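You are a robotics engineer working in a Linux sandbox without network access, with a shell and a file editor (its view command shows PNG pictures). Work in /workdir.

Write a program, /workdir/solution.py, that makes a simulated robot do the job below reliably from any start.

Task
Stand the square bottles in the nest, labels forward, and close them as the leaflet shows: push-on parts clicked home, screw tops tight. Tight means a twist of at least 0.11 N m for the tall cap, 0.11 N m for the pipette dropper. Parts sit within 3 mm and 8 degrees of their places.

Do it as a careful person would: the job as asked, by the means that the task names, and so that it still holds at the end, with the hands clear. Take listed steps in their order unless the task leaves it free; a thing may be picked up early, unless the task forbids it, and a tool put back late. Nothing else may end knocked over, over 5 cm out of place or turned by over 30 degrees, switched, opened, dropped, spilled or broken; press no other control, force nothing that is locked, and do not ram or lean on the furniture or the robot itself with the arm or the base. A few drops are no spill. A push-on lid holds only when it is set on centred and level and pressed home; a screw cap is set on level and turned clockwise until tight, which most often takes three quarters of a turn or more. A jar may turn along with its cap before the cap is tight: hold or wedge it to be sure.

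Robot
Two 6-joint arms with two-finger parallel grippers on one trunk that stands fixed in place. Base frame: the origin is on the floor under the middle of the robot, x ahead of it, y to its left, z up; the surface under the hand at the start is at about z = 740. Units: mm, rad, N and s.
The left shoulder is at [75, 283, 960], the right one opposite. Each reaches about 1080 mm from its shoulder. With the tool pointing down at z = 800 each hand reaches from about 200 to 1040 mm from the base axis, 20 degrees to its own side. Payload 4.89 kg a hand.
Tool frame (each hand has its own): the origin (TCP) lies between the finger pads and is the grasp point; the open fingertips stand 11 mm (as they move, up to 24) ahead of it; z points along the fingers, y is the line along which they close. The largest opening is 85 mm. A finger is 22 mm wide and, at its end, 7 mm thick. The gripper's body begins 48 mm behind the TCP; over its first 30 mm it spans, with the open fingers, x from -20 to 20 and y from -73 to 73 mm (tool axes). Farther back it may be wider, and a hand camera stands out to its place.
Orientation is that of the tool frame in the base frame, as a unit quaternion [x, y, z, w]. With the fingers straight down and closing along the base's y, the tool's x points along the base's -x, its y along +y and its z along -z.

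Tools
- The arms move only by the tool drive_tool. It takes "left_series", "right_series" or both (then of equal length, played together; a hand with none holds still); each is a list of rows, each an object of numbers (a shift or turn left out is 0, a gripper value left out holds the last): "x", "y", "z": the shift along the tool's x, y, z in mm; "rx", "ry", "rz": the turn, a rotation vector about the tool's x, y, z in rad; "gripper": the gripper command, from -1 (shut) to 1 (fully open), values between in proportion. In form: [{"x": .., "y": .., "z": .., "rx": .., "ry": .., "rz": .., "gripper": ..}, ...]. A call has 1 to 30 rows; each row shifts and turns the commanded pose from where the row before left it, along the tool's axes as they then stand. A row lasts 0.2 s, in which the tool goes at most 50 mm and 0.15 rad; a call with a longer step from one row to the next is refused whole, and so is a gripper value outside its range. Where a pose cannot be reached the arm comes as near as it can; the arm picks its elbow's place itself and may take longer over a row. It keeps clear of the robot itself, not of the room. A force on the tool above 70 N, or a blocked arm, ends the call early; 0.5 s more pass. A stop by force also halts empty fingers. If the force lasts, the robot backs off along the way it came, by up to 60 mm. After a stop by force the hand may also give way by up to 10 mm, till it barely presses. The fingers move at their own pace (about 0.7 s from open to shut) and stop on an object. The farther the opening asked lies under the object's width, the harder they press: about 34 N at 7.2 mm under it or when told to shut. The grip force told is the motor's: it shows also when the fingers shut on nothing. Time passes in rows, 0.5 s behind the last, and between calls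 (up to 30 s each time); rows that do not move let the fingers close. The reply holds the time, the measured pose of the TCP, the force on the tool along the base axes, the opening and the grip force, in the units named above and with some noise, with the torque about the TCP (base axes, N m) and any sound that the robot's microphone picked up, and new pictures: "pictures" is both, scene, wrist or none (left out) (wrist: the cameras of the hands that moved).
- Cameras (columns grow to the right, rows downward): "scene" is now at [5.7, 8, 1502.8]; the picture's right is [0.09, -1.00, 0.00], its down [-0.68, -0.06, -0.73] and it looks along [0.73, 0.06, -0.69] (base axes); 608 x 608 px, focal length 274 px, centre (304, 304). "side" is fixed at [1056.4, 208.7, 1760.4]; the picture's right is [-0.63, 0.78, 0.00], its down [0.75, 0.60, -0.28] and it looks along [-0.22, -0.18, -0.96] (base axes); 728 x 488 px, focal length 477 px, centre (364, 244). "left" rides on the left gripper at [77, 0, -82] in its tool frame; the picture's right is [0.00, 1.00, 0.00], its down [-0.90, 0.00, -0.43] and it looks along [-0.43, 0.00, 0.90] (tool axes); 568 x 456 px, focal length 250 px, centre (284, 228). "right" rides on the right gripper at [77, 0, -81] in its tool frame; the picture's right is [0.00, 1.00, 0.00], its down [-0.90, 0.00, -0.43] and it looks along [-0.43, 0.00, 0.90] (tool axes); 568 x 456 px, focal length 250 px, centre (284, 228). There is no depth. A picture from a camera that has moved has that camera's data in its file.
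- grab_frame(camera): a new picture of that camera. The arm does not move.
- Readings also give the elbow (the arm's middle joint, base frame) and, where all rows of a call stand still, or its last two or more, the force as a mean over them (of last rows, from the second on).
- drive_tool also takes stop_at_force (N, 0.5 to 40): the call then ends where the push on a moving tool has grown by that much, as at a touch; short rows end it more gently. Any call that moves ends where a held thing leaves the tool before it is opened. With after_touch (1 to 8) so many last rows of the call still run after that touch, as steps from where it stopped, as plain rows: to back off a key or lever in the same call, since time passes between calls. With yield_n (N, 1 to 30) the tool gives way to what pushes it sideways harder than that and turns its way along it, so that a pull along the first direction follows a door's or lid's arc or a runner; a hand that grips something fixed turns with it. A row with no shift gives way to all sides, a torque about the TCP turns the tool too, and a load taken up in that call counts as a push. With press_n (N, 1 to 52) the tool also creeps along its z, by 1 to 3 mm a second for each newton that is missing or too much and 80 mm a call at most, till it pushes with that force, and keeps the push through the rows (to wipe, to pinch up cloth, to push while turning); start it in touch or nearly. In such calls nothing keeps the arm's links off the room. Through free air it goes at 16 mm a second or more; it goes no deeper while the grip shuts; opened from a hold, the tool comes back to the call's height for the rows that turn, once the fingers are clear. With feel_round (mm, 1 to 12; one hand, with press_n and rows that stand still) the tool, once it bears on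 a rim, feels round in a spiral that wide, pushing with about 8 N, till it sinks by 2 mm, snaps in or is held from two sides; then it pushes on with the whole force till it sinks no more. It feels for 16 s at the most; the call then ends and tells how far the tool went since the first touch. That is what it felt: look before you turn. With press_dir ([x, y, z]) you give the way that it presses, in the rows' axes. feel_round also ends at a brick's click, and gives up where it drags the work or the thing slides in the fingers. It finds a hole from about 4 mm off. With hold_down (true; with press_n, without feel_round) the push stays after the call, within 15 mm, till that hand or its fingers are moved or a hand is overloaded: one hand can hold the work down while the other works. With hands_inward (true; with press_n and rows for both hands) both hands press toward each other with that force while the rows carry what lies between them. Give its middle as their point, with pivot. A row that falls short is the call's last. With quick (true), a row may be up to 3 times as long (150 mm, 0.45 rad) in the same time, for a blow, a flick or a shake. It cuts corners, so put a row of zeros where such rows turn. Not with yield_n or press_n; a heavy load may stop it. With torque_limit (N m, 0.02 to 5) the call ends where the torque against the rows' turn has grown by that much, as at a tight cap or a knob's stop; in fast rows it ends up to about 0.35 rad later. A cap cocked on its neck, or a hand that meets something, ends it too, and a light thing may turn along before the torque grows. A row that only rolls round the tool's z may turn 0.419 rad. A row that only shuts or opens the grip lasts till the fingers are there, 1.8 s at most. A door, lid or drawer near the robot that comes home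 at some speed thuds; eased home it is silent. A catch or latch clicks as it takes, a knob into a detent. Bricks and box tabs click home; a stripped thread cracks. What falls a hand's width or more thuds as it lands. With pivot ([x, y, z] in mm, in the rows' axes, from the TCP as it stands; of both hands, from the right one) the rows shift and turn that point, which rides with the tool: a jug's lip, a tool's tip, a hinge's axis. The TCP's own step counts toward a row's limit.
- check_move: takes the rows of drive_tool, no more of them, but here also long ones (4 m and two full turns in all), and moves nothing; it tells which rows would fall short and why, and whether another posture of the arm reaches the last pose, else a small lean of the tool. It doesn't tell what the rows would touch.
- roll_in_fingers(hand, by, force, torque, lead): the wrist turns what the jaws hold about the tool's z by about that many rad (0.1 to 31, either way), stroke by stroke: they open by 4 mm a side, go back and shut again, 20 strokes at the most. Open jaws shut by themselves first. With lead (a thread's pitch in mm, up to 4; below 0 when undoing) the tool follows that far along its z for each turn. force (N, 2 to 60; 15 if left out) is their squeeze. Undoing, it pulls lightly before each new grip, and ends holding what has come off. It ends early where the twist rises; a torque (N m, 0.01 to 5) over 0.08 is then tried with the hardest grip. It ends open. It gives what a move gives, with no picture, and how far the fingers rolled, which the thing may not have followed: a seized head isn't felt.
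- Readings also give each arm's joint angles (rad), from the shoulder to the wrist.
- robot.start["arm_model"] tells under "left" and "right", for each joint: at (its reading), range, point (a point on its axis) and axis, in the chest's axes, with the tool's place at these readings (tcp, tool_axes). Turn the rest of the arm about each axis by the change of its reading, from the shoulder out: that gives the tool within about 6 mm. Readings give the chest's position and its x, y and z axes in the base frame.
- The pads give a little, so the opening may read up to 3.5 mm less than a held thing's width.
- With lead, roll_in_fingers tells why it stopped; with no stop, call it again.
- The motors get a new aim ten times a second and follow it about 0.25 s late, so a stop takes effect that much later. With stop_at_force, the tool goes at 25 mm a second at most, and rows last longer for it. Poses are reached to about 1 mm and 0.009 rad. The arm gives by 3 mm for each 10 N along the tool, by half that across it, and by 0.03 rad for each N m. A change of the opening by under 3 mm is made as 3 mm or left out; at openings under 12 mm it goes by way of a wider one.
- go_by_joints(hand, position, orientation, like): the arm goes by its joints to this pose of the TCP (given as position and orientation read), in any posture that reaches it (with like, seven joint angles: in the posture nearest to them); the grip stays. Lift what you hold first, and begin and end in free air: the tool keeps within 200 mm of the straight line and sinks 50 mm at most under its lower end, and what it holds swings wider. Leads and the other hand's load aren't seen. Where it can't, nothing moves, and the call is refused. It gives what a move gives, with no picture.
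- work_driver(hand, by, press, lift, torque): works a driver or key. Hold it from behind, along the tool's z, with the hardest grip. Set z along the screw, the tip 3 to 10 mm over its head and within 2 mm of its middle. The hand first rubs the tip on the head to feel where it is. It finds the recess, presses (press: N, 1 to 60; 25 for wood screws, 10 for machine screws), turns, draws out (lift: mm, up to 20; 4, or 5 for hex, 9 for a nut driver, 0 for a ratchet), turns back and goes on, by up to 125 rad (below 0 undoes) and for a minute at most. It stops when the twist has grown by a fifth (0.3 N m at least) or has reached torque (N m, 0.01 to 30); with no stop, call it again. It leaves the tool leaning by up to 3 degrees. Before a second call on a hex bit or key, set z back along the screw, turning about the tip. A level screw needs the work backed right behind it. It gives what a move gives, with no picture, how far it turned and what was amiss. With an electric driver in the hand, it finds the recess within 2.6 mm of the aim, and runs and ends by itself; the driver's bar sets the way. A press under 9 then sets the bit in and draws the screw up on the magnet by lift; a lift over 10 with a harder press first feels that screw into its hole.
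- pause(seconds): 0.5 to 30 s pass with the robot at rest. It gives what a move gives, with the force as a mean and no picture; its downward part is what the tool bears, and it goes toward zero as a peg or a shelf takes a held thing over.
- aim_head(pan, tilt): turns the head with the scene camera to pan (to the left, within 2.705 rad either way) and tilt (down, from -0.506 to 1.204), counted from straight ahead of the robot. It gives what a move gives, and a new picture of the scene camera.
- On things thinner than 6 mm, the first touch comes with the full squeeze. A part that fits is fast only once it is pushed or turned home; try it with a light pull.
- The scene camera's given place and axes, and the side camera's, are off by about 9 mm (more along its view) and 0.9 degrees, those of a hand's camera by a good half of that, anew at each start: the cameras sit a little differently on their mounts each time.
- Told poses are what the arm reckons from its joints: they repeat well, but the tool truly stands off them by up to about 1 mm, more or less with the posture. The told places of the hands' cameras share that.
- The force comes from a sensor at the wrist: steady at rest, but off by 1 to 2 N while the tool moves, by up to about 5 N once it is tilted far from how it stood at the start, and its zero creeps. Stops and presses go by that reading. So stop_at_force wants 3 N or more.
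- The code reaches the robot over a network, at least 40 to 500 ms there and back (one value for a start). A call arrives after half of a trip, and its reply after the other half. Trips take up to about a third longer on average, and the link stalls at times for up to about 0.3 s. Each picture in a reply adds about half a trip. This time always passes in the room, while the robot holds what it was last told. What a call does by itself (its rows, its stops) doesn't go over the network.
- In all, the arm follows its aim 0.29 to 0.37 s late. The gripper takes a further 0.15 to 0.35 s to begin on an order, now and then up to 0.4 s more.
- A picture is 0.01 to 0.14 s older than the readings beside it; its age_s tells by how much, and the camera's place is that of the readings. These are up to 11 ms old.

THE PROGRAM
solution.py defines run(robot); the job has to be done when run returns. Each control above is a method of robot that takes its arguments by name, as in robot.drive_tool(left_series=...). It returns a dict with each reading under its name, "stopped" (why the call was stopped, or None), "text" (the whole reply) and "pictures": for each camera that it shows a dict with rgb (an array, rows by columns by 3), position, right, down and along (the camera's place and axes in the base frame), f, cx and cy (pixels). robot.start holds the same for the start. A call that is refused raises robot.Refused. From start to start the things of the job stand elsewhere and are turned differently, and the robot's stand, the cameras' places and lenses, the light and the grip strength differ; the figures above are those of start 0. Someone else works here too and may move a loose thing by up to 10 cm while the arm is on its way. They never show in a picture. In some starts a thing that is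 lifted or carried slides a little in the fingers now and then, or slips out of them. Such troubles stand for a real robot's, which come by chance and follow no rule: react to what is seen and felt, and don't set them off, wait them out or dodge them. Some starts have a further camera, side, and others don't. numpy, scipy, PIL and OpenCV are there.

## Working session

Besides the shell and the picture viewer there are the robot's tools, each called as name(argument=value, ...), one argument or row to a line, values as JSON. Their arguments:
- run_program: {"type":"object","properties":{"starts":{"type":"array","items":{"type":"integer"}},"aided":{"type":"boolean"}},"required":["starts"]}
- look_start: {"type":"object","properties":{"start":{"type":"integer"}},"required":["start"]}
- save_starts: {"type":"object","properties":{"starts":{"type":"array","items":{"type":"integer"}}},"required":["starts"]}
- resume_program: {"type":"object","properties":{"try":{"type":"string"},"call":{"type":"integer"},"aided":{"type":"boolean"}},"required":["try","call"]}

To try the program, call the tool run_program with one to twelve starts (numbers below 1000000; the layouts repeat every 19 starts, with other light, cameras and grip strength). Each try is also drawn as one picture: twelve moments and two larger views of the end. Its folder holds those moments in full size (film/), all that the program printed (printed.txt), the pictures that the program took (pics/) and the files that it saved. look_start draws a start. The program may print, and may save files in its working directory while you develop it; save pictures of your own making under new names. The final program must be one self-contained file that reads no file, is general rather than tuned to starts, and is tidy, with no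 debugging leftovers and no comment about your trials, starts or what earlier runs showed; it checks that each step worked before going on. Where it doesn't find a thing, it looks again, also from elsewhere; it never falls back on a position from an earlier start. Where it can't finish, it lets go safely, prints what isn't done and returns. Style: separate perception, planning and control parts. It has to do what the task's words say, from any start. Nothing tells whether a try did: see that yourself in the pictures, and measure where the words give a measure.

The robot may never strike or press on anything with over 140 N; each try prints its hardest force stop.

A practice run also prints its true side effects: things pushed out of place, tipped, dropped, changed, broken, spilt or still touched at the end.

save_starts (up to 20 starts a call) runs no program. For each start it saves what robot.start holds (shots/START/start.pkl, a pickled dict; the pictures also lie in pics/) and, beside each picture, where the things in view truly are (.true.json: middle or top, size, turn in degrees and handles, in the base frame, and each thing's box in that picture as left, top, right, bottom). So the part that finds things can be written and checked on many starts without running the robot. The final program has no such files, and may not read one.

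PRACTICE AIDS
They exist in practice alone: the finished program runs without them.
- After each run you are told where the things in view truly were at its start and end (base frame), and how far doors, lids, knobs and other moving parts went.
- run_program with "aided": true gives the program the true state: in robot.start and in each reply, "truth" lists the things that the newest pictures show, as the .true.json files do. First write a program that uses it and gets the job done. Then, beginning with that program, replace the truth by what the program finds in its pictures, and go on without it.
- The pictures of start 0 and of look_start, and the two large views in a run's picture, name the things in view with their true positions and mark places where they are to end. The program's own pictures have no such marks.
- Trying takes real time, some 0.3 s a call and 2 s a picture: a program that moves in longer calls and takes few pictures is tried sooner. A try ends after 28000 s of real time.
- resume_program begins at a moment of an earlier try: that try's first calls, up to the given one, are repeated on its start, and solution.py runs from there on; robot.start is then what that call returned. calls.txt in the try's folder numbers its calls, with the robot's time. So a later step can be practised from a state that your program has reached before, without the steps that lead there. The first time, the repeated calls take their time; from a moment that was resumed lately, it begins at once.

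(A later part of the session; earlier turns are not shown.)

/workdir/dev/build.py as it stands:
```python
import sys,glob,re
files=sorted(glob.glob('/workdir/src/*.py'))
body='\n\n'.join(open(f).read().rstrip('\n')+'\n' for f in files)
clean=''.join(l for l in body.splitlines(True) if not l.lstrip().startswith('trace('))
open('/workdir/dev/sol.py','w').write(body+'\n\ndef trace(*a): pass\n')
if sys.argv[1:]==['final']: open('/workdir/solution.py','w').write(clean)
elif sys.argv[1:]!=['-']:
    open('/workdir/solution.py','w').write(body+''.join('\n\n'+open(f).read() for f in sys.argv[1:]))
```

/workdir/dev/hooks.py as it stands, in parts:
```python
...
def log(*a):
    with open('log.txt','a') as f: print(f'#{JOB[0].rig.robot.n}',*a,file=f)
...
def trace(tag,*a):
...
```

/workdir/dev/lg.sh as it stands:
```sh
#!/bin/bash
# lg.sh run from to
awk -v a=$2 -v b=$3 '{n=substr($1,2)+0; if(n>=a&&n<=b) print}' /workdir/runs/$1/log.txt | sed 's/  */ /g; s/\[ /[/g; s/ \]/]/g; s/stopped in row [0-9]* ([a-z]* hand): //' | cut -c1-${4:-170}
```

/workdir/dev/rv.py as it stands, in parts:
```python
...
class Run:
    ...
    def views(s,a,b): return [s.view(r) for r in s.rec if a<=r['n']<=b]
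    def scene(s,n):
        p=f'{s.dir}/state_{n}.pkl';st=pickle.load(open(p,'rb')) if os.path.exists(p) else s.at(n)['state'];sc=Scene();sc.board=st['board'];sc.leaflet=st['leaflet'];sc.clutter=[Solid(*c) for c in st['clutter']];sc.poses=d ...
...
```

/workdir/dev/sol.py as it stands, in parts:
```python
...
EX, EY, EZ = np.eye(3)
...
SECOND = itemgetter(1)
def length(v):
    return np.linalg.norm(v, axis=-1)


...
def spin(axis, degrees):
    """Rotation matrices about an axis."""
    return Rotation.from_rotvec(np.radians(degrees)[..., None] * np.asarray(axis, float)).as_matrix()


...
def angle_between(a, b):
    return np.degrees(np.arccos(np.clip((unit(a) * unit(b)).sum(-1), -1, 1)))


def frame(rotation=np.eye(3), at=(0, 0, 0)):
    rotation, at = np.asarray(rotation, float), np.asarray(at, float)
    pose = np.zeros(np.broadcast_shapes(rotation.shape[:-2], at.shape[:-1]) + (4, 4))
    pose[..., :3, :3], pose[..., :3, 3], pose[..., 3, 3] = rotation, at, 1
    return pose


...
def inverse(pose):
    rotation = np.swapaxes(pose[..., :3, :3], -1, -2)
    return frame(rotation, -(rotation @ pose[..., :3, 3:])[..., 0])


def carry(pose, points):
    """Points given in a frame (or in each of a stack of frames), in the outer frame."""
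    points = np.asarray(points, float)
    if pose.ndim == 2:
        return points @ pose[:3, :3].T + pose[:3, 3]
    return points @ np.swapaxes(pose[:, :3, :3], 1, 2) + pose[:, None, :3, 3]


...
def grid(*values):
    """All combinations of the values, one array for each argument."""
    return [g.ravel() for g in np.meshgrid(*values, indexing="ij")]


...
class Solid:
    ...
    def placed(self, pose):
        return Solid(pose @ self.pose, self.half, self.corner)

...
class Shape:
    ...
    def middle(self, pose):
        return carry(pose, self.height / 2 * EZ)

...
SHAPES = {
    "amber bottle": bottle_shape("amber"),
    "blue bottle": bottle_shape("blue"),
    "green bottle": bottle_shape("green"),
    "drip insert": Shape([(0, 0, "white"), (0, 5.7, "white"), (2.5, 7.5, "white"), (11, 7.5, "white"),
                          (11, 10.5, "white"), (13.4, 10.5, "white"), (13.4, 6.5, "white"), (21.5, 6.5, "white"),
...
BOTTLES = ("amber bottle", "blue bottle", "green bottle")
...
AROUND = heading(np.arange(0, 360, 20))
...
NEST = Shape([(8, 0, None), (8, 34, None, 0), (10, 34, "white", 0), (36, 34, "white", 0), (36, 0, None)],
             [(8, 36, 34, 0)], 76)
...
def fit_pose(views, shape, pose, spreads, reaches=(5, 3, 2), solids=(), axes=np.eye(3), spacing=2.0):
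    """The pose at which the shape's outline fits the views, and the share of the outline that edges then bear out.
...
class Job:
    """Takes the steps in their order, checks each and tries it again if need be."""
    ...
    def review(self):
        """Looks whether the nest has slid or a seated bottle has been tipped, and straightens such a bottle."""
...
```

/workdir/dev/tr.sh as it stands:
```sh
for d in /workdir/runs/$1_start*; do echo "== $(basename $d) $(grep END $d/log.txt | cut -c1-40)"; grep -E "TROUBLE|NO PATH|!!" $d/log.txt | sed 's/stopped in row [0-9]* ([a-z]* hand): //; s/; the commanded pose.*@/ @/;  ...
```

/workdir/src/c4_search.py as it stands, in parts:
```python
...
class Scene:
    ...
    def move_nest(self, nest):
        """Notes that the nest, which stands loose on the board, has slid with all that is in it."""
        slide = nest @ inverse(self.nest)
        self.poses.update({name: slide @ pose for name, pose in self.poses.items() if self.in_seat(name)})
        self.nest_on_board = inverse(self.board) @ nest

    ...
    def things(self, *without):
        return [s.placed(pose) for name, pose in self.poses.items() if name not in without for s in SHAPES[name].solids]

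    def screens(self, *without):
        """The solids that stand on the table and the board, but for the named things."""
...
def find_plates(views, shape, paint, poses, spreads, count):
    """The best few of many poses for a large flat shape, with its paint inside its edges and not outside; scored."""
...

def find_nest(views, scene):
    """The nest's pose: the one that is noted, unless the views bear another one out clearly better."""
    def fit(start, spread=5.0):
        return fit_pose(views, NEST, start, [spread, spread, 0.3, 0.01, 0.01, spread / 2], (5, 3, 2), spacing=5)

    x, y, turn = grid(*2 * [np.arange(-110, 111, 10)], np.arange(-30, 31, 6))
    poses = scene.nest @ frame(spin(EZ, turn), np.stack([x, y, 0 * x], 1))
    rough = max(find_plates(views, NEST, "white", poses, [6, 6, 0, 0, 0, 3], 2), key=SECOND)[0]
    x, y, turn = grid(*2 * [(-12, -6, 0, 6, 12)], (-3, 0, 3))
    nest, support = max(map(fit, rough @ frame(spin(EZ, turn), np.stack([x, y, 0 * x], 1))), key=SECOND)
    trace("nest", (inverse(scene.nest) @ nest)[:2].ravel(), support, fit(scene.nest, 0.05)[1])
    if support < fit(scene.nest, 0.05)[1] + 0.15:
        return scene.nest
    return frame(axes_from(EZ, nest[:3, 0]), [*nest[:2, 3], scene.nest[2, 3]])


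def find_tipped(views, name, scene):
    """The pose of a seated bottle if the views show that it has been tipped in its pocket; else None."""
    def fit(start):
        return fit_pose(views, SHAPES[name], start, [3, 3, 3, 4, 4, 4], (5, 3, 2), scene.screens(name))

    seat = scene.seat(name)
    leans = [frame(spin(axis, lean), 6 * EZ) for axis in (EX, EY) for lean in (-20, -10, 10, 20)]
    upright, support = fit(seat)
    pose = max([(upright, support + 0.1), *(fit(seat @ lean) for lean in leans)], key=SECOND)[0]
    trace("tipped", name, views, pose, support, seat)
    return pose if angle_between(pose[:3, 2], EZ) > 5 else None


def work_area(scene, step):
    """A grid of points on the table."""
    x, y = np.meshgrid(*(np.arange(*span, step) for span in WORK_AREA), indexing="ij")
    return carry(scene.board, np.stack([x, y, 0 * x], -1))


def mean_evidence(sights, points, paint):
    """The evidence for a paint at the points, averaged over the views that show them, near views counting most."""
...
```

View /workdir/pics/m1.png

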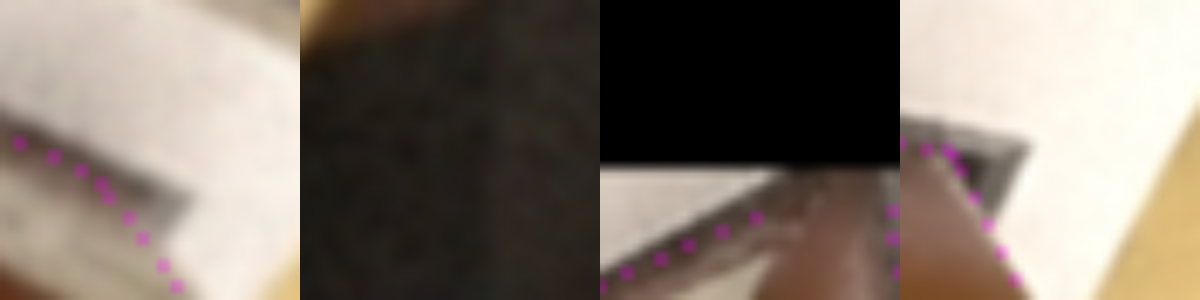

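```bash
cd /workdir/dev; export OMP_NUM_THREADS=1; python3 - <<'E'
import re
f='/workdir/src/c4_search.py';s=open(f).read()
a,b=s.index('def find_nest'),s.index('def work_area')
s=s[:a]+'''def find_nest(views, scene):
    """The nest's pose: the one that is noted, unless the views bear another one out clearly better."""
    def around(pose, shifts, turns):
        x, y, turn = grid(shifts, shifts, turns)
        return pose @ frame(spin(EZ, turn), np.stack([x, y, 0 * x], 1))

    def fit(start, spread=5.0):
        trial = copy.deepcopy(scene)
        trial.move_nest(start)
        return fit_pose(views, NEST, start, spread * np.array([1, 1, 0.05, 0.002, 0.002, 0.5]), (5, 3, 2),
                        trial.things(), spacing=5)

    poses = around(scene.nest, range(-110, 111, 10), range(-30, 31, 6))
    rough = max(find_plates(views, NEST, "white", poses, [6, 6, 0, 0, 0, 3], 2), key=SECOND)[0]
    nest, support = max(map(fit, [scene.nest, *around(rough, range(-12, 13, 6), (-3, 0, 3))]), key=SECOND)
    trace("nest", (inverse(scene.nest) @ nest)[:2, 3], 57.3 * nest[1, 0], support, fit(scene.nest, 0.05)[1])
    return nest if support > max(fit(scene.nest, 0.05)[1] + 0.15, 0.4) else scene.nest


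def find_tipped(views, name, scene):
    """The pose of a seated bottle if the views show that it has been tipped in its pocket; else None."""
    seat = scene.seat(name)
    mouth = carry(seat, SHAPES[name].height * EZ)

    def fit(start):
        solids = [s.placed(start @ inverse(seat)) if length(s.pose[:3, 3] - mouth) < 50 else s
                  for s in scene.screens(name)]
        return fit_pose(views, SHAPES[name], start, [3, 3, 3, 4, 4, 4], (6, 4, 2, 2), solids)

    starts = [seat] + [seat @ frame(spin(axis, lean), 7 * EZ) for axis in AROUND[::2] for lean in (10, 20)]
    pose, support = max(map(fit, starts), key=SECOND)
    trace("tipped", name, views, pose, support, seat)
    return pose if angle_between(pose[:3, 2], EZ) > 5 else None


'''+s[b:]
open(f,'w').write(s)
E
python3 build.py -; cat > t18.py <<'E'
from rv import *
sol.trace=lambda t,*a:print(t,*([a[0],SHAPES[a[0]].middle(a[2]),angle_between(a[2][:3,2],EZ),a[3]] if t=='tipped' else a))
R=Run('031_start54')
for a,b in((391,404),(468,479)):
    V=R.views(a,b);sc=R.scene(b);t=time.time();sc.move_nest(find_nest(V,sc))
    for n in BOTTLES: find_tipped(V,n,sc)
    print(time.time()-t)
E
python3 t18.py
cat > x13.py <<'E'
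_work=Job.work
def work(s):
    s.review();log('reviewed')
Job.work=work
E
cd ..; python3 dev/build.py dev/hooks.py dev/x13.py
```

```text
nest [1.54 0.11] 0.8363891776709812 0.5484064357773158 0.37384481074049114
tipped amber bottle [744.72 -26.79 813.12] 13.305972358573332 0.6406921781357371
tipped blue bottle [743.35  39.97 804.03] 0.8198324589584481 0.6975692848547089
tipped green bottle [740.89 115.53 803.83] 0.4311094938698761 0.7025616862774087
4.60998272895813
nest [1.57 0.09] 0.896959158250423 0.6468140153645069 0.416944899769874
tipped amber bottle [743.99 -34.6  804.43] 0.7554340377859572 0.7346171266895536
tipped blue bottle [743.02  39.89 804.33] 1.3177827068625927 0.7111905023558808
tipped green bottle [741.56 115.15 804.4 ] 0.786775389198115 0.7653774241037932
4.820010662078857
```

resume_program(
  try="029_start54",
  call=362,
  aided=true,
)

```text
start 54: the program ran to its end; ended at 1170 s after 31 calls; force stops 0; side effects: none; picture: runs/032_start54/film.png
truly, at the start (base frame, mm): amber square bottle middle [758.0, -275.0, 791.0], turned -162.0 degrees; blue square bottle middle [852.0, -217.0, 791.0], turned -30.0 degrees; green square bottle middle [653.0, -56.0, 791.0], turned -40.0 degrees; drip insert middle [885.0, 95.0, 749.0], turned 9.0 degrees; tall cap middle [717.0, 337.0, 764.0], turned -118.0 degrees; pour spout middle [872.0, 191.0, 752.0], turned -146.0 degrees; dust cap middle [797.0, 398.0, 747.0], turned -93.0 degrees; pipette dropper middle [639.0, 382.0, 754.0], turned 54.0 degrees; stapler middle [740.0, 610.0, 916.0], turned -100.0 degrees; stapler arm middle [740.0, 608.0, 941.0], turned to -0.0 degrees (shut 0.0, open 9.0); marker pen middle [500.0, 610.0, 909.0], turned -170.0 degrees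; closure trial leaflet middle [459.0, 44.0, 873.0], turned 90.0 degrees; cheesecloth middle [670.0, -459.0, 768.0], its own corners [[686.0, -441.0, 749.0], [727.0, -351.0, 744.0], [694.0, -524.0, 770.0], [630.0, -608.0, 741.0]], 21% lying open; tape dispenser middle [950.0, 600.0, 936.0], turned -90.0 degrees; bottle nest middle [740.0, 40.0, 766.0], turned 90.0 degrees; closure trial board middle [720.0, 40.0, 770.0], turned 90.0 degrees
truly, at the end (base frame, mm): amber square bottle middle [743.0, -35.0, 805.0], turned 91.0 degrees; blue square bottle middle [743.0, 41.0, 805.0], turned 91.0 degrees; green square bottle middle [740.0, 115.0, 805.0], turned 91.0 degrees; tall cap middle [743.0, -35.0, 851.0], turned 123.0 degrees; pour spout middle [743.0, 41.0, 862.0], turned 53.0 degrees; dust cap middle [743.0, 41.0, 887.0], turned 143.0 degrees; pipette dropper middle [711.0, -166.0, 762.0], turned 170.0 degrees; marker pen middle [500.0, 610.0, 909.0], turned -170.0 degrees; stapler arm middle [740.0, 608.0, 941.0], turned to -0.0 degrees (shut 0.0, open 9.0); stapler middle [740.0, 610.0, 916.0], turned -100.0 degrees; ink pad middle [460.0, 800.0, 907.0], turned -90.0 degrees; PACKED stamp middle [580.0, 830.0, 935.0], turned -90.0 degrees; cheesecloth middle [670.0, -459.0, 768.0], its own corners [[686.0, -441.0, 749.0], [727.0, -351.0, 744.0], [694.0, -524.0, 770.0], [630.0, -608.0, 741.0]], 21% lying open; tape dispenser middle [950.0, 600.0, 936.0], turned -90.0 degrees
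truly, parts that move: stapler arm turns from 0 (shut) to 9 (open) degrees: -0 at the start, -0 to -0 on the way, -0 at the end
```

```bash
cd /workdir; dev/lg.sh 032_start54 362 500 150
```

```text
#374 nest [1.9 0.4] 0.954143300128151 0.5558649277848405 0.35660332964342073
#374 tipped amber n4 s0.68 at [745.6 -26.5 813.4] tilt 13 d [1.9 8.1 9.4] 13° err [0.6 0.5 -0.6] 13
#374 tipped blue n4 s0.70 at [743.6 41.1 804.] tilt 1 d [1.1 0.6 -0.1] 1° err [0.6 0.1 -1.] 0
#374 tipped green n4 s0.72 at [741. 115.5 803.8] tilt 1 d [-0.2 0.1 -0.2] 1° err [1. 0.5 -1.2] 0
#393 nest [0. -0.1] 0.9933735607893334 0.7398510312833413 0.7237586001658625
#393 tipped amber n4 s0.68 at [744.2 -34.5 804.1] tilt 1 d [0.5 0.1 0.1] 1° err [1.2 0.5 -0.9] 0
#393 tipped blue n4 s0.71 at [743.8 40.9 804.3] tilt 1 d [1.4 0.5 0.2] 1° err [0.8 -0.1 -0.7] 0
#393 tipped green n4 s0.68 at [740.7 115.5 804.1] tilt 1 d [-0.5 0.1 0.] 1° err [0.7 0.5 -0.9] 0
#393 reviewed
#393 END real 102 cpu 10 {'pipette dropper': 'it does not sit right'}
```

```bash
cd /workdir; python3 dev/build.py dev/hooks.py
```

```text
(no output)
```

run_program(
  starts=[34,1031,1038,1003,1027,1040,1054,1017,1025,1047,54,1014],
  aided=true,
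)

```text
start 34: the program ran to its end; ended at 1550 s after 499 calls; force stops 0; side effects: none; picture: runs/033_start34/film.png
truly, at the start (base frame, mm): amber square bottle middle [661.0, -451.0, 760.0], turned -114.0 degrees; blue square bottle middle [791.0, -373.0, 791.0], turned -130.0 degrees; green square bottle middle [606.0, -313.0, 791.0], turned -71.0 degrees; tall cap middle [610.0, 210.0, 764.0], turned 60.0 degrees; pour spout middle [897.0, -224.0, 753.0], turned -31.0 degrees; closure trial leaflet middle [797.0, 211.0, 820.0], turned -174.0 degrees; bottle nest middle [690.0, -60.0, 766.0], turned 90.0 degrees; closure trial board middle [670.0, -60.0, 770.0], turned 90.0 degrees; stapler middle [690.0, 510.0, 916.0], turned -100.0 degrees; marker pen middle [450.0, 510.0, 909.0], turned -170.0 degrees; cheesecloth middle [619.0, -559.0, 767.0], its own corners [[636.0, -541.0, 749.0], [675.0, -457.0, 741.0], [643.0, -624.0, 770.0], [580.0, -708.0, 741.0]], 21% lying open; stapler arm middle [690.0, 508.0, 941.0], turned to -0.0 degrees (shut 0.0, open 9.0)
truly, at the end (base frame, mm): amber square bottle middle [690.0, -135.0, 805.0], turned 91.0 degrees; blue square bottle middle [690.0, -61.0, 805.0], turned 90.0 degrees; green square bottle middle [690.0, 15.0, 805.0], turned 87.0 degrees; tall cap middle [690.0, -135.0, 851.0], turned -46.0 degrees; pour spout middle [690.0, -61.0, 862.0], turned -4.0 degrees; dust cap middle [690.0, -61.0, 887.0], turned -78.0 degrees; pipette dropper middle [690.0, 15.0, 832.0], turned 27.0 degrees; stapler arm middle [690.0, 508.0, 941.0], turned to -0.0 degrees (shut 0.0, open 9.0); marker pen middle [450.0, 510.0, 909.0], turned -170.0 degrees; stapler middle [690.0, 510.0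, 916.0], turned -100.0 degrees; PACKED stamp middle [530.0, 730.0, 935.0], turned -90.0 degrees; ink pad middle [410.0, 700.0, 907.0], turned -90.0 degrees; cheesecloth middle [620.0, -559.0, 767.0], its own corners [[636.0, -541.0, 749.0], [679.0, -453.0, 741.0], [643.0, -624.0, 769.0], [580.0, -708.0, 741.0]], 21% lying open; tape dispenser middle [900.0, 500.0, 936.0], turned -90.0 degrees; packing slip middle [830.0, 770.0, 900.0], turned -90.0 degrees
truly, parts that move: stapler arm turns from 0 (shut) to 9 (open) degrees: -0 at the start, -0 to -0 on the way, -0 at the end
All three bottles stand in the nest and are closed.

start 1031: the program ran to its end; ended at 1309 s after 407 calls; force stops 0; side effects: none; picture: runs/033_start1031/film.png
truly, at the start (base frame, mm): amber square bottle middle [803.0, -333.0, 758.0], turned -75.0 degrees; blue square bottle middle [660.0, -349.0, 760.0], turned 111.0 degrees; green square bottle middle [556.0, 91.0, 791.0], turned -34.0 degrees; drip insert middle [833.0, 46.0, 750.0], turned -9.0 degrees; tall cap middle [713.0, 359.0, 764.0], turned 44.0 degrees; pour spout middle [800.0, 144.0, 760.0], turned 154.0 degrees; dust cap middle [510.0, 208.0, 747.0], turned -180.0 degrees; pipette dropper middle [584.0, 330.0, 763.0], turned 33.0 degrees; cheesecloth middle [620.0, -459.0, 767.0], its own corners [[636.0, -440.0, 750.0], [681.0, -355.0, 741.0], [644.0, -524.0, 770.0], [580.0, -607.0, 741.0]], 21% lying open; stapler arm middle [690.0, 609.0, 941.0], turned to -0.0 degrees (shut 0.0, open 9.0); stapler middle [690.0, 610.0, 916.0], turned -100.0 degrees; bottle nest middle [690.0, 40.0, 766.0], turned 90.0 degrees; closure trial board middle [670.0, 40.0, 770.0], turned 90.0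 degrees; marker pen middle [450.0, 610.0, 909.0], turned -170.0 degrees; tape dispenser middle [900.0, 600.0, 936.0], turned -90.0 degrees; closure trial leaflet middle [400.0, 99.0, 873.0], turned 90.0 degrees
truly, at the end (base frame, mm): amber square bottle middle [690.0, -35.0, 805.0], turned 92.0 degrees; blue square bottle middle [691.0, 39.0, 805.0], turned 90.0 degrees; green square bottle middle [690.0, 115.0, 805.0], turned 88.0 degrees; drip insert middle [690.0, -35.0, 851.0], turned -123.0 degrees; tall cap middle [690.0, -35.0, 851.0], turned 31.0 degrees; pour spout middle [691.0, 39.0, 862.0], turned 47.0 degrees; dust cap middle [691.0, 39.0, 887.0], turned 57.0 degrees; pipette dropper middle [690.0, 115.0, 832.0], turned -32.0 degrees; stapler arm middle [690.0, 609.0, 941.0], turned to -0.0 degrees (shut 0.0, open 9.0); marker pen middle [450.0, 610.0, 909.0], turned -170.0 degrees; stapler middle [690.0, 610.0, 916.0], turned -100.0 degrees; cheesecloth middle [620.0, -459.0, 767.0], its own corners [[636.0, -440.0, 749.0], [684.0, -356.0, 741.0], [643.0, -524.0, 769.0], [580.0, -607.0, 741.0]], 21% lying open; PACKED stamp middle [530.0, 830.0, 935.0], turned -90.0 degrees; tape dispenser middle [900.0, 600.0, 936.0], turned -90.0 degrees
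truly, parts that move: stapler arm turns from 0 (shut) to 9 (open) degrees: -0 at the start, -0 to -0 on the way, -0 at the end
All three bottles stand in the nest and are closed.

start 1038: the program ran to its end; ended at 1087 s after 377 calls; force stops 0; side effects: none; picture: runs/033_start1038/film.png
truly, at the start (base frame, mm): amber square bottle middle [906.0, -235.0, 791.0], turned -154.0 degrees; blue square bottle middle [980.0, -331.0, 758.0], turned 157.0 degrees; green square bottle middle [701.0, -349.0, 791.0], turned -57.0 degrees; drip insert middle [873.0, -15.0, 758.0], turned 2.0 degrees; tall cap middle [676.0, 198.0, 764.0], turned 49.0 degrees; pour spout middle [884.0, -146.0, 760.0], turned -72.0 degrees; dust cap middle [898.0, 285.0, 747.0], turned 115.0 degrees; pipette dropper middle [877.0, 124.0, 763.0], turned 72.0 degrees; closure trial leaflet middle [506.0, -51.0, 873.0], turned 87.0 degrees; marker pen middle [550.0, 510.0, 909.0], turned -170.0 degrees; stapler middle [790.0, 510.0, 916.0], turned -100.0 degrees; stapler arm middle [790.0, 508.0, 941.0], turned to -0.0 degrees (shut 0.0, open 9.0); bottle nest middle [790.0, -60.0, 766.0], turned 90.0 degrees; closure trial board middle [770.0, -60.0, 770.0], turned 90.0 degrees; cheesecloth middle [720.0, -559.0, 768.0], its own corners [[736.0, -541.0, 749.0], [777.0, -451.0, 744.0], [744.0, -624.0, 770.0], [680.0, -708.0, 741.0]], 21% lying open
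truly, at the end (base frame, mm): amber square bottle middle [790.0, -135.0, 805.0], turned 88.0 degrees; blue square bottle middle [791.0, -60.0, 805.0], turned 90.0 degrees; green square bottle middle [790.0, 15.0, 805.0], turned 88.0 degrees; drip insert middle [790.0, -135.0, 851.0], turned -90.0 degrees; tall cap middle [790.0, -135.0, 851.0], turned -153.0 degrees; pour spout middle [791.0, -60.0, 862.0], turned -122.0 degrees; dust cap middle [791.0, -60.0, 887.0], turned -97.0 degrees; pipette dropper middle [790.0, 15.0, 832.0], turned -32.0 degrees; marker pen middle [550.0, 510.0, 909.0], turned -170.0 degrees; ink pad middle [510.0, 700.0, 907.0], turned -90.0 degrees; stapler arm middle [790.0, 508.0, 941.0], turned to -0.0 degrees (shut 0.0, open 9.0); PACKED stamp middle [630.0, 730.0, 935.0], turned -90.0 degrees; stapler middle [790.0, 510.0, 916.0], turned -100.0 degrees; cheesecloth middle [720.0, -559.0, 768.0], its own corners [[736.0, -541.0, 749.0], [777.0, -451.0, 744.0], [744.0, -624.0, 770.0], [680.0, -708.0, 741.0]], 21% lying open
truly, parts that move: stapler arm turns from 0 (shut) to 9 (open) degrees: -0 at the start, -0 to -0 on the way, -0 at the end
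All three bottles stand in the nest and are closed.

start 1003: the program ran to its end; ended at 1627 s after 530 calls; force stops 0; side effects: none; picture: runs/033_start1003/film.png
truly, at the start (base frame, mm): amber square bottle middle [661.0, -451.0, 760.0], turned -114.0 degrees; blue square bottle middle [791.0, -373.0, 791.0], turned -130.0 degrees; green square bottle middle [606.0, -313.0, 791.0], turned -71.0 degrees; tall cap middle [610.0, 210.0, 764.0], turned 60.0 degrees; pour spout middle [897.0, -224.0, 753.0], turned -31.0 degrees; bottle nest middle [690.0, -60.0, 766.0], turned 90.0 degrees; closure trial board middle [670.0, -60.0, 770.0], turned 90.0 degrees; closure trial leaflet middle [797.0, 211.0, 820.0], turned -174.0 degrees; cheesecloth middle [619.0, -559.0, 767.0], its own corners [[636.0, -541.0, 749.0], [675.0, -457.0, 741.0], [643.0, -624.0, 770.0], [580.0, -708.0, 741.0]], 21% lying open; stapler middle [690.0, 510.0, 916.0], turned -100.0 degrees; stapler arm middle [690.0, 508.0, 941.0], turned to -0.0 degrees (shut 0.0, open 9.0); marker pen middle [450.0, 510.0, 909.0], turned -170.0 degrees
truly, at the end (base frame, mm): amber square bottle middle [690.0, -135.0, 805.0], turned 91.0 degrees; blue square bottle middle [690.0, -60.0, 805.0], turned 89.0 degrees; green square bottle middle [690.0, 15.0, 805.0], turned 88.0 degrees; tall cap middle [690.0, -135.0, 851.0], turned -48.0 degrees; pour spout middle [690.0, -60.0, 862.0], turned 11.0 degrees; dust cap middle [690.0, -60.0, 887.0], turned -88.0 degrees; pipette dropper middle [690.0, 15.0, 832.0], turned 13.0 degrees; stapler arm middle [690.0, 508.0, 941.0], turned to -0.0 degrees (shut 0.0, open 9.0); marker pen middle [450.0, 510.0, 909.0], turned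 -170.0 degrees; stapler middle [690.0, 510.0, 916.0], turned -100.0 degrees; PACKED stamp middle [530.0, 730.0, 935.0], turned -90.0 degrees; ink pad middle [410.0, 700.0, 907.0], turned -90.0 degrees; cheesecloth middle [620.0, -559.0, 767.0], its own corners [[636.0, -541.0, 749.0], [679.0, -453.0, 741.0], [643.0, -624.0, 769.0], [579.0, -708.0, 741.0]], 21% lying open; tape dispenser middle [900.0, 500.0, 936.0], turned -90.0 degrees; packing slip middle [830.0, 770.0, 900.0], turned -90.0 degrees
truly, parts that move: stapler arm turns from 0 (shut) to 9 (open) degrees: -0 at the start, -0 to -0 on the way, -0 at the end
All three bottles stand in the nest and are closed.

start 1027: the program ran to its end; ended at 1544 s after 507 calls; force stops 0; side effects: none; picture: runs/033_start1027/film.png
truly, at the start (base frame, mm): amber square bottle middle [877.0, -238.0, 764.0], turned 90.0 degrees; blue square bottle middle [833.0, -367.0, 758.0], turned 34.0 degrees; green square bottle middle [571.0, -99.0, 791.0], turned -7.0 degrees; drip insert middle [790.0, -14.0, 758.0], turned -71.0 degrees; tall cap middle [579.0, 337.0, 754.0], turned -178.0 degrees; pour spout middle [766.0, 95.0, 760.0], turned 2.0 degrees; dust cap middle [842.0, 252.0, 747.0], turned 49.0 degrees; pipette dropper middle [734.0, 318.0, 754.0], turned 154.0 degrees; marker pen middle [450.0, 560.0, 909.0], turned -170.0 degrees; stapler middle [690.0, 560.0, 916.0], turned -100.0 degrees; stapler arm middle [690.0, 559.0, 941.0], turned to -0.0 degrees (shut 0.0, open 9.0); cheesecloth middle [620.0, -509.0, 768.0], its own corners [[636.0, -490.0, 749.0], [677.0, -401.0, 744.0], [644.0, -573.0, 770.0], [580.0, -657.0, 741.0]], 21% lying open; closure trial leaflet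 middle [397.0, -13.0, 873.0], turned 93.0 degrees; bottle nest middle [690.0, -10.0, 766.0], turned 90.0 degrees; closure trial board middle [670.0, -10.0, 770.0], turned 90.0 degrees
truly, at the end (base frame, mm): amber square bottle middle [690.0, -85.0, 805.0], turned 90.0 degrees; blue square bottle middle [690.0, -10.0, 805.0], turned 90.0 degrees; green square bottle middle [690.0, 65.0, 805.0], turned 90.0 degrees; drip insert middle [690.0, -85.0, 851.0], turned -138.0 degrees; tall cap middle [690.0, -85.0, 851.0], turned 74.0 degrees; pour spout middle [690.0, -10.0, 862.0], turned 71.0 degrees; dust cap middle [690.0, -10.0, 887.0], turned 107.0 degrees; pipette dropper middle [690.0, 65.0, 832.0], turned 61.0 degrees; stapler arm middle [690.0, 559.0, 941.0], turned to -0.0 degrees (shut 0.0, open 9.0); marker pen middle [450.0, 560.0, 909.0], turned -170.0 degrees; stapler middle [690.0, 560.0, 916.0], turned -100.0 degrees; PACKED stamp middle [530.0, 780.0, 935.0], turned -90.0 degrees; ink pad middle [410.0, 750.0, 907.0], turned -90.0 degrees; cheesecloth middle [620.0, -509.0, 768.0], its own corners [[636.0, -490.0, 749.0], [677.0, -401.0, 744.0], [644.0, -573.0, 770.0], [580.0, -657.0, 741.0]], 21% lying open; tape dispenser middle [900.0, 550.0, 936.0], turned -90.0 degrees
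truly, parts that move: stapler arm turns from 0 (shut) to 9 (open) degrees: -0 at the start, -0 to -0 on the way, -0 at the end
All three bottles stand in the nest and are closed.

start 1040: the program ran to its end; ended at 1277 s after 421 calls; force stops 0; side effects: none; picture: runs/033_start1040/film.png
truly, at the start (base frame, mm): amber square bottle middle [919.0, -432.0, 758.0], turned -171.0 degrees; blue square bottle middle [940.0, -232.0, 791.0], turned -148.0 degrees; green square bottle middle [689.0, -152.0, 791.0], turned 62.0 degrees; drip insert middle [978.0, -150.0, 750.0], turned -97.0 degrees; tall cap middle [841.0, 240.0, 764.0], turned 81.0 degrees; pour spout middle [999.0, 5.0, 753.0], turned -31.0 degrees; dust cap middle [867.0, 195.0, 755.0], turned 49.0 degrees; pipette dropper middle [750.0, 301.0, 754.0], turned -69.0 degrees; ink pad middle [560.0, 700.0, 907.0], turned -90.0 degrees; marker pen middle [600.0, 510.0, 909.0], turned -170.0 degrees; PACKED stamp middle [680.0, 730.0, 935.0], turned -90.0 degrees; closure trial leaflet middle [551.0, -49.0, 873.0], turned 89.0 degrees; cheesecloth middle [770.0, -559.0, 768.0], its own corners [[786.0, -541.0, 749.0], [827.0, -451.0, 744.0], [794.0, -624.0, 770.0], [730.0, -708.0, 741.0]], 21% lying open; open sampler carton middle [620.0, 970.0, 930.0], turned -90.0 degrees
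truly, at the end (base frame, mm): amber square bottle middle [840.0, -135.0, 805.0], turned 88.0 degrees; blue square bottle middle [840.0, -60.0, 805.0], turned 90.0 degrees; green square bottle middle [840.0, 15.0, 805.0], turned 92.0 degrees; drip insert middle [840.0, -135.0, 851.0], turned -125.0 degrees; tall cap middle [840.0, -135.0, 851.0], turned -115.0 degrees; pour spout middle [840.0, -60.0, 862.0], turned 72.0 degrees; dust cap middle [840.0, -60.0, 887.0], turned -89.0 degrees; pipette dropper middle [840.0, 15.0, 832.0], turned 137.0 degrees; marker pen middle [600.0, 510.0, 909.0], turned -170.0 degrees; ink pad middle [560.0, 700.0, 907.0], turned -90.0 degrees; PACKED stamp middle [680.0, 730.0, 935.0], turned -90.0 degrees; stapler arm middle [840.0, 508.0, 941.0], turned to -0.0 degrees (shut 0.0, open 9.0); stapler middle [840.0, 510.0, 916.0], turned -100.0 degrees; cheesecloth middle [770.0, -559.0, 768.0], its own corners [[786.0, -541.0, 749.0], [827.0, -451.0, 744.0], [794.0, -624.0, 770.0], [730.0, -708.0, 741.0]], 21% lying open
truly, parts that move: stapler arm turns from 0 (shut) to 9 (open) degrees: -0 at the start, -0 to -0 on the way, -0 at the end
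All three bottles stand in the nest and are closed.

start 1054: the program ran to its end; ended at 1163 s after 381 calls; force stops 0; side effects: none; picture: runs/033_start1054/film.png
truly, at the start (base frame, mm): amber square bottle middle [859.0, -278.0, 791.0], turned -82.0 degrees; blue square bottle middle [847.0, -432.0, 758.0], turned 113.0 degrees; green square bottle middle [658.0, -187.0, 791.0], turned 82.0 degrees; drip insert middle [820.0, 39.0, 758.0], turned -154.0 degrees; tall cap middle [668.0, 256.0, 764.0], turned 15.0 degrees; pour spout middle [956.0, -55.0, 753.0], turned -8.0 degrees; dust cap middle [622.0, 112.0, 755.0], turned 160.0 degrees; pipette dropper middle [723.0, 259.0, 763.0], turned -23.0 degrees; bottle nest middle [740.0, -60.0, 766.0], turned 90.0 degrees; stapler middle [740.0, 510.0, 916.0], turned -100.0 degrees; stapler arm middle [740.0, 508.0, 941.0], turned to -0.0 degrees (shut 0.0, open 9.0); closure trial board middle [720.0, -60.0, 770.0], turned 90.0 degrees; marker pen middle [500.0, 510.0, 909.0], turned -170.0 degrees; closure trial leaflet middle [441.0, 2.0, 873.0], turned 90.0 degrees; cheesecloth middle [670.0, -559.0, 768.0], its own corners [[686.0, -541.0, 749.0], [727.0, -451.0, 744.0], [694.0, -624.0, 770.0], [630.0, -708.0, 741.0]], 21% lying open; tape dispenser middle [950.0, 500.0, 936.0], turned -90.0 degrees
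truly, at the end (base frame, mm): amber square bottle middle [740.0, -135.0, 805.0], turned 91.0 degrees; blue square bottle middle [741.0, -60.0, 805.0], turned 90.0 degrees; green square bottle middle [740.0, 15.0, 805.0], turned 91.0 degrees; drip insert middle [740.0, -135.0, 851.0], turned -137.0 degrees; tall cap middle [740.0, -135.0, 851.0], turned -105.0 degrees; pour spout middle [741.0, -60.0, 862.0], turned 180.0 degrees; dust cap middle [741.0, -60.0, 887.0], turned -96.0 degrees; pipette dropper middle [740.0, 15.0, 832.0], turned -14.0 degrees; marker pen middle [500.0, 510.0, 909.0], turned -170.0 degrees; stapler arm middle [740.0, 508.0, 941.0], turned to -0.0 degrees (shut 0.0, open 9.0); stapler middle [740.0, 510.0, 916.0], turned -100.0 degrees; PACKED stamp middle [580.0, 730.0, 935.0], turned -90.0 degrees; ink pad middle [460.0, 700.0, 907.0], turned -90.0 degrees; cheesecloth middle [670.0, -559.0, 768.0], its own corners [[686.0, -541.0, 749.0], [727.0, -451.0, 744.0], [694.0, -624.0, 770.0], [630.0, -708.0, 741.0]], 21% lying open; tape dispenser middle [950.0, 500.0, 936.0], turned -90.0 degrees
truly, parts that move: stapler arm turns from 0 (shut) to 9 (open) degrees: -0 at the start, -0 to -0 on the way, -0 at the end
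All three bottles stand in the nest and are closed.

start 1017: the program ran to its end; ended at 1053 s after 355 calls; force stops 0; side effects: none; picture: runs/033_start1017/film.png
truly, at the start (base frame, mm): amber square bottle middle [794.0, -248.0, 791.0], turned 73.0 degrees; blue square bottle middle [793.0, -162.0, 791.0], turned -104.0 degrees; green square bottle middle [556.0, -99.0, 791.0], turned 84.0 degrees; drip insert middle [844.0, 127.0, 750.0], turned 110.0 degrees; tall cap middle [565.0, 303.0, 764.0], turned 30.0 degrees; pour spout middle [794.0, -66.0, 760.0], turned -79.0 degrees; dust cap middle [632.0, 289.0, 755.0], turned -168.0 degrees; pipette dropper middle [672.0, 368.0, 755.0], turned 87.0 degrees; stapler middle [690.0, 610.0, 916.0], turned -100.0 degrees; stapler arm middle [690.0, 609.0, 941.0], turned to -0.0 degrees (shut 0.0, open 9.0); marker pen middle [450.0, 610.0, 909.0], turned -170.0 degrees; cheesecloth middle [620.0, -459.0, 768.0], its own corners [[636.0, -440.0, 749.0], [677.0, -351.0, 744.0], [644.0, -523.0, 770.0], [580.0, -607.0, 741.0]], 21% lying open; closure trial leaflet middle [403.0, 68.0, 873.0], turned 90.0 degrees; tape dispenser middle [900.0, 600.0, 936.0], turned -90.0 degrees; bottle nest middle [690.0, 40.0, 766.0], turned 90.0 degrees; closure trial board middle [670.0, 40.0, 770.0], turned 90.0 degrees
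truly, at the end (base frame, mm): amber square bottle middle [690.0, -35.0, 805.0], turned 90.0 degrees; blue square bottle middle [691.0, 39.0, 805.0], turned 90.0 degrees; green square bottle middle [690.0, 115.0, 805.0], turned 88.0 degrees; drip insert middle [690.0, -35.0, 851.0], turned 167.0 degrees; tall cap middle [690.0, -35.0, 851.0], turned -89.0 degrees; pour spout middle [691.0, 39.0, 862.0], turned -112.0 degrees; dust cap middle [691.0, 39.0, 887.0], turned 40.0 degrees; pipette dropper middle [690.0, 115.0, 832.0], turned 89.0 degrees; stapler arm middle [690.0, 609.0, 941.0], turned to -0.0 degrees (shut 0.0, open 9.0); marker pen middle [450.0, 610.0, 909.0], turned -170.0 degrees; stapler middle [690.0, 610.0, 916.0], turned -100.0 degrees; cheesecloth middle [620.0, -459.0, 768.0], its own corners [[636.0, -440.0, 749.0], [677.0, -351.0, 744.0], [644.0, -523.0, 770.0], [580.0, -607.0, 741.0]], 21% lying open; PACKED stamp middle [530.0, 830.0, 935.0], turned -90.0 degrees; tape dispenser middle [900.0, 600.0, 936.0], turned -90.0 degrees
truly, parts that move: stapler arm turns from 0 (shut) to 9 (open) degrees: -0 at the start, -0 to -0 on the way, -0 at the end
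All three bottles stand in the nest and are closed.

start 1025: the program ran to its end; ended at 1405 s after 465 calls; force stops 0; side effects: none; picture: runs/033_start1025/film.png
truly, at the start (base frame, mm): amber square bottle middle [796.0, -198.0, 791.0], turned -140.0 degrees; blue square bottle middle [785.0, -91.0, 791.0], turned -15.0 degrees; green square bottle middle [577.0, -189.0, 791.0], turned -112.0 degrees; drip insert middle [769.0, -3.0, 758.0], turned 36.0 degrees; tall cap middle [545.0, 372.0, 764.0], turned 140.0 degrees; pour spout middle [837.0, 184.0, 752.0], turned -50.0 degrees; dust cap middle [743.0, 288.0, 755.0], turned 9.0 degrees; pipette dropper middle [741.0, 417.0, 754.0], turned -157.0 degrees; cheesecloth middle [620.0, -409.0, 768.0], its own corners [[636.0, -391.0, 749.0], [677.0, -301.0, 744.0], [644.0, -474.0, 770.0], [580.0, -558.0, 741.0]], 21% lying open; stapler middle [690.0, 660.0, 916.0], turned -100.0 degrees; stapler arm middle [690.0, 658.0, 941.0], turned to -0.0 degrees (shut 0.0, open 9.0); marker pen middle [450.0, 660.0, 909.0], turned -170.0 degrees; closure trial leaflet middle [408.0, -32.0, 873.0], turned 90.0 degrees; bottle nest middle [690.0, 90.0, 766.0], turned 90.0 degrees; closure trial board middle [670.0, 90.0, 770.0], turned 90.0 degrees
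truly, at the end (base frame, mm): amber square bottle middle [690.0, 15.0, 805.0], turned 88.0 degrees; blue square bottle middle [691.0, 89.0, 805.0], turned 90.0 degrees; green square bottle middle [691.0, 165.0, 805.0], turned 89.0 degrees; drip insert middle [690.0, 15.0, 851.0], turned -149.0 degrees; tall cap middle [690.0, 15.0, 851.0], turned 17.0 degrees; pour spout middle [691.0, 89.0, 862.0], turned 71.0 degrees; dust cap middle [691.0, 89.0, 887.0], turned 82.0 degrees; pipette dropper middle [658.0, -118.0, 762.0], turned 10.0 degrees; stapler arm middle [690.0, 658.0, 941.0], turned to -0.0 degrees (shut 0.0, open 9.0); stapler middle [690.0, 660.0, 916.0], turned -100.0 degrees; marker pen middle [450.0, 660.0, 909.0], turned -170.0 degrees; cheesecloth middle [620.0, -409.0, 768.0], its own corners [[636.0, -391.0, 749.0], [677.0, -301.0, 744.0], [644.0, -474.0, 770.0], [580.0, -558.0, 741.0]], 21% lying open; tape dispenser middle [900.0, 650.0, 936.0], turned -90.0 degrees
truly, parts that move: stapler arm turns from 0 (shut) to 9 (open) degrees: -0 at the start, -0 to -0 on the way, -0 at the end
Not done: the pipette dropper; it was not found.

start 1047: the program ran to its end; ended at 1238 s after 383 calls; force stops 0; side effects: none; picture: runs/033_start1047/film.png
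truly, at the start (base frame, mm): amber square bottle middle [776.0, -263.0, 791.0], turned 122.0 degrees; blue square bottle middle [851.0, -94.0, 791.0], turned 118.0 degrees; green square bottle middle [653.0, 32.0, 791.0], turned -9.0 degrees; drip insert middle [834.0, 144.0, 758.0], turned 167.0 degrees; tall cap middle [748.0, 340.0, 764.0], turned -25.0 degrees; pour spout middle [872.0, 54.0, 752.0], turned 154.0 degrees; dust cap middle [812.0, 280.0, 755.0], turned 155.0 degrees; pipette dropper middle [628.0, 325.0, 763.0], turned -62.0 degrees; marker pen middle [500.0, 610.0, 909.0], turned -170.0 degrees; cheesecloth middle [670.0, -459.0, 768.0], its own corners [[686.0, -441.0, 749.0], [727.0, -351.0, 744.0], [694.0, -524.0, 770.0], [630.0, -608.0, 741.0]], 21% lying open; stapler arm middle [740.0, 608.0, 941.0], turned to -0.0 degrees (shut 0.0, open 9.0); stapler middle [740.0, 610.0, 916.0], turned -100.0 degrees; closure trial leaflet middle [452.0, 80.0, 873.0], turned 94.0 degrees; bottle nest middle [740.0, 40.0, 766.0], turned 90.0 degrees; closure trial board middle [720.0, 40.0, 770.0], turned 90.0 degrees
truly, at the end (base frame, mm): amber square bottle middle [740.0, -35.0, 805.0], turned 91.0 degrees; blue square bottle middle [740.0, 39.0, 805.0], turned 91.0 degrees; green square bottle middle [740.0, 115.0, 805.0], turned 90.0 degrees; drip insert middle [740.0, -35.0, 851.0], turned -70.0 degrees; tall cap middle [740.0, -35.0, 851.0], turned -70.0 degrees; pour spout middle [740.0, 39.0, 862.0], turned 90.0 degrees; dust cap middle [740.0, 39.0, 887.0], turned -39.0 degrees; pipette dropper middle [740.0, 115.0, 832.0], turned -44.0 degrees; marker pen middle [500.0, 610.0, 909.0], turned -170.0 degrees; stapler arm middle [740.0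, 608.0, 941.0], turned to -0.0 degrees (shut 0.0, open 9.0); stapler middle [740.0, 610.0, 916.0], turned -100.0 degrees; ink pad middle [460.0, 800.0, 907.0], turned -90.0 degrees; PACKED stamp middle [580.0, 830.0, 935.0], turned -90.0 degrees; cheesecloth middle [670.0, -459.0, 768.0], its own corners [[686.0, -441.0, 749.0], [727.0, -351.0, 744.0], [694.0, -524.0, 770.0], [630.0, -608.0, 741.0]], 21% lying open; tape dispenser middle [950.0, 600.0, 936.0], turned -90.0 degrees
truly, parts that move: stapler arm turns from 0 (shut) to 9 (open) degrees: -0 at the start, -0 to -0 on the way, -0 at the end
All three bottles stand in the nest and are closed.

start 54: the program ran to its end; ended at 1390 s after 416 calls; force stops 0; side effects: none; picture: runs/033_start54/film.png
truly, at the start (base frame, mm): amber square bottle middle [758.0, -275.0, 791.0], turned -162.0 degrees; blue square bottle middle [852.0, -217.0, 791.0], turned -30.0 degrees; green square bottle middle [653.0, -56.0, 791.0], turned -40.0 degrees; drip insert middle [885.0, 95.0, 749.0], turned 9.0 degrees; tall cap middle [717.0, 337.0, 764.0], turned -118.0 degrees; pour spout middle [872.0, 191.0, 752.0], turned -146.0 degrees; dust cap middle [797.0, 398.0, 747.0], turned -93.0 degrees; pipette dropper middle [639.0, 382.0, 754.0], turned 54.0 degrees; stapler middle [740.0, 610.0, 916.0], turned -100.0 degrees; stapler arm middle [740.0, 608.0, 941.0], turned to -0.0 degrees (shut 0.0, open 9.0); marker pen middle [500.0, 610.0, 909.0], turned -170.0 degrees; closure trial leaflet middle [459.0, 44.0, 873.0], turned 90.0 degrees; cheesecloth middle [670.0, -459.0, 768.0], its own corners [[686.0, -441.0, 749.0], [727.0, -351.0, 744.0], [694.0, -524.0, 770.0], [630.0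, -608.0, 741.0]], 21% lying open; tape dispenser middle [950.0, 600.0, 936.0], turned -90.0 degrees; bottle nest middle [740.0, 40.0, 766.0], turned 90.0 degrees; closure trial board middle [720.0, 40.0, 770.0], turned 90.0 degrees
truly, at the end (base frame, mm): amber square bottle middle [740.0, -36.0, 805.0], turned 88.0 degrees; blue square bottle middle [741.0, 39.0, 805.0], turned 90.0 degrees; green square bottle middle [740.0, 115.0, 805.0], turned 88.0 degrees; drip insert middle [740.0, -36.0, 851.0], turned 40.0 degrees; tall cap middle [740.0, -36.0, 851.0], turned 118.0 degrees; pour spout middle [741.0, 39.0, 862.0], turned 59.0 degrees; dust cap middle [741.0, 39.0, 887.0], turned -176.0 degrees; pipette dropper middle [740.0, 115.0, 832.0], turned -94.0 degrees; marker pen middle [500.0, 610.0, 909.0], turned -170.0 degrees; stapler arm middle [740.0, 608.0, 941.0], turned to -0.0 degrees (shut 0.0, open 9.0); stapler middle [740.0, 610.0, 916.0], turned -100.0 degrees; ink pad middle [460.0, 800.0, 907.0], turned -90.0 degrees; PACKED stamp middle [580.0, 830.0, 935.0], turned -90.0 degrees; cheesecloth middle [670.0, -459.0, 768.0], its own corners [[686.0, -441.0, 749.0], [727.0, -351.0, 744.0], [694.0, -524.0, 770.0], [630.0, -608.0, 741.0]], 21% lying open; tape dispenser middle [950.0, 600.0, 936.0], turned -90.0 degrees
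truly, parts that move: stapler arm turns from 0 (shut) to 9 (open) degrees: -0 at the start, -0 to -0 on the way, -0 at the end
All three bottles stand in the nest and are closed.

start 1014: the program ran to its end; ended at 1059 s after 342 calls; force stops 0; side effects: closure pourer is still touched; picture: runs/033_start1014/film.png
truly, at the start (base frame, mm): amber square bottle middle [718.0, -176.0, 791.0], turned 5.0 degrees; blue square bottle middle [797.0, -194.0, 791.0], turned -97.0 degrees; green square bottle middle [595.0, -219.0, 791.0], turned -8.0 degrees; drip insert middle [848.0, 42.0, 751.0], turned 25.0 degrees; tall cap middle [679.0, 271.0, 764.0], turned -69.0 degrees; pour spout middle [829.0, 93.0, 752.0], turned -113.0 degrees; dust cap middle [520.0, 246.0, 748.0], turned -87.0 degrees; stapler arm middle [690.0, 558.0, 941.0], turned to -0.0 degrees (shut 0.0, open 9.0); stapler middle [690.0, 560.0, 916.0], turned -100.0 degrees; marker pen middle [450.0, 560.0, 909.0], turned -170.0 degrees; closure trial leaflet middle [812.0, 241.0, 835.0], turned 170.0 degrees; bottle nest middle [690.0, -10.0, 766.0], turned 90.0 degrees; closure trial board middle [670.0, -10.0, 770.0], turned 90.0 degrees; tape dispenser middle [900.0, 550.0, 936.0], turned -90.0 degrees; cheesecloth middle [620.0, -509.0, 768.0], its own corners [[636.0, -491.0, 749.0], [677.0, -401.0, 744.0], [644.0, -574.0, 770.0], [580.0, -658.0, 741.0]], 21% lying open
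truly, at the end (base frame, mm): amber square bottle middle [690.0, -85.0, 805.0], turned 88.0 degrees; blue square bottle middle [690.0, -11.0, 805.0], turned 91.0 degrees; green square bottle middle [691.0, 65.0, 805.0], turned 90.0 degrees; drip insert middle [690.0, -85.0, 851.0], turned -87.0 degrees; tall cap middle [690.0, -85.0, 851.0], turned 151.0 degrees; pour spout middle [564.0, -512.0, 1091.0], turned 87.0 degrees; dust cap middle [520.0, 246.0, 748.0], turned -87.0 degrees; pipette dropper middle [466.0, -13.0, 754.0], turned 110.0 degrees; stapler arm middle [690.0, 558.0, 941.0], turned to -0.0 degrees (shut 0.0, open 9.0); marker pen middle [450.0, 560.0, 909.0], turned -170.0 degrees; stapler middle [690.0, 560.0, 916.0], turned -100.0 degrees; PACKED stamp middle [530.0, 780.0, 935.0], turned -90.0 degrees; ink pad middle [410.0, 750.0, 907.0], turned -90.0 degrees; cheesecloth middle [620.0, -509.0, 768.0], its own corners [[636.0, -491.0, 749.0], [677.0, -401.0, 744.0], [644.0, -574.0, 770.0], [580.0, -658.0, 741.0]], 21% lying open; tape dispenser middle [900.0, 550.0, 936.0], turned -90.0 degrees
truly, parts that move: stapler arm turns from 0 (shut) to 9 (open) degrees: -0 at the start, -0 to -0 on the way, -0 at the end
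Gave up: there is no free path.
The hands are not clear: there is no free path.
Not done: the pour spout; there is no free path.
Not done: the dust cap; it was not begun.
Not done: the pipette dropper; it was not begun.
```

```bash
cd /workdir; bash dev/tr.sh 033
```

```text
== 033_start1003 #530 END real 1614 cpu 110 {}
== 033_start1014 #342 END real 1117 cpu 99 {'pour spout':
  #341 NO PATH right x2
  #341 TROUBLE there is no free path @ ['set_down', '_carry_to', 'reach']
  #341 NO PATH right x2
  #341 TROUBLE there is no free path @ ['set_down', '_carry_to', 'reach']
  #341 NO PATH right x4
  #341 TROUBLE there is no free path @ ['set_down', '_carry_to', 'reach']
  #341 NO PATH right x2
== 033_start1017 #355 END real 1116 cpu 71 {}
  #226 TROUBLE the fingers met something on the way in @ ['take', 'pick', '_close_in']
== 033_start1025 #465 END real 1341 cpu 90 {'pipette drop
  #161 TROUBLE it sits askew in the fingers @ ['set_in', '_replan']
== 033_start1027 #507 END real 1500 cpu 97 {}
  #55 !! the held thing left the tool; the commanded pose is now the measured one
  #55 TROUBLE the held thing left the tool @ ['set_down', '_carry_to', 'reach', 'go', 'follow']
  #56 TROUBLE it slipped out of the fingers @ ['set_down', '_carry_to']
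== 033_start1031 #407 END real 1348 cpu 85 {}
== 033_start1038 #377 END real 1158 cpu 72 {}
== 033_start1040 #421 END real 1270 cpu 73 {}
== 033_start1047 #383 END real 1226 cpu 77 {}
  #136 TROUBLE it is no longer where it was @ ['take', 'pick']
  #171 TROUBLE it sits askew in the fingers @ ['set_in', '_replan']
== 033_start1054 #381 END real 1201 cpu 68 {}
== 033_start34 #499 END real 1563 cpu 107 {}
== 033_start54 #416 END real 1343 cpu 87 {}
  #157 !! the held thing left the tool; the commanded pose is now the measured one
  #157 TROUBLE the held thing left the tool @ ['set_in', '_carry_to', 'reach', 'go', 'follow']
  #225 TROUBLE it is no longer where it was @ ['take', 'pick']
  #321 TROUBLE the fingers met something on the way in @ ['take', 'pick', '_close_in']
```

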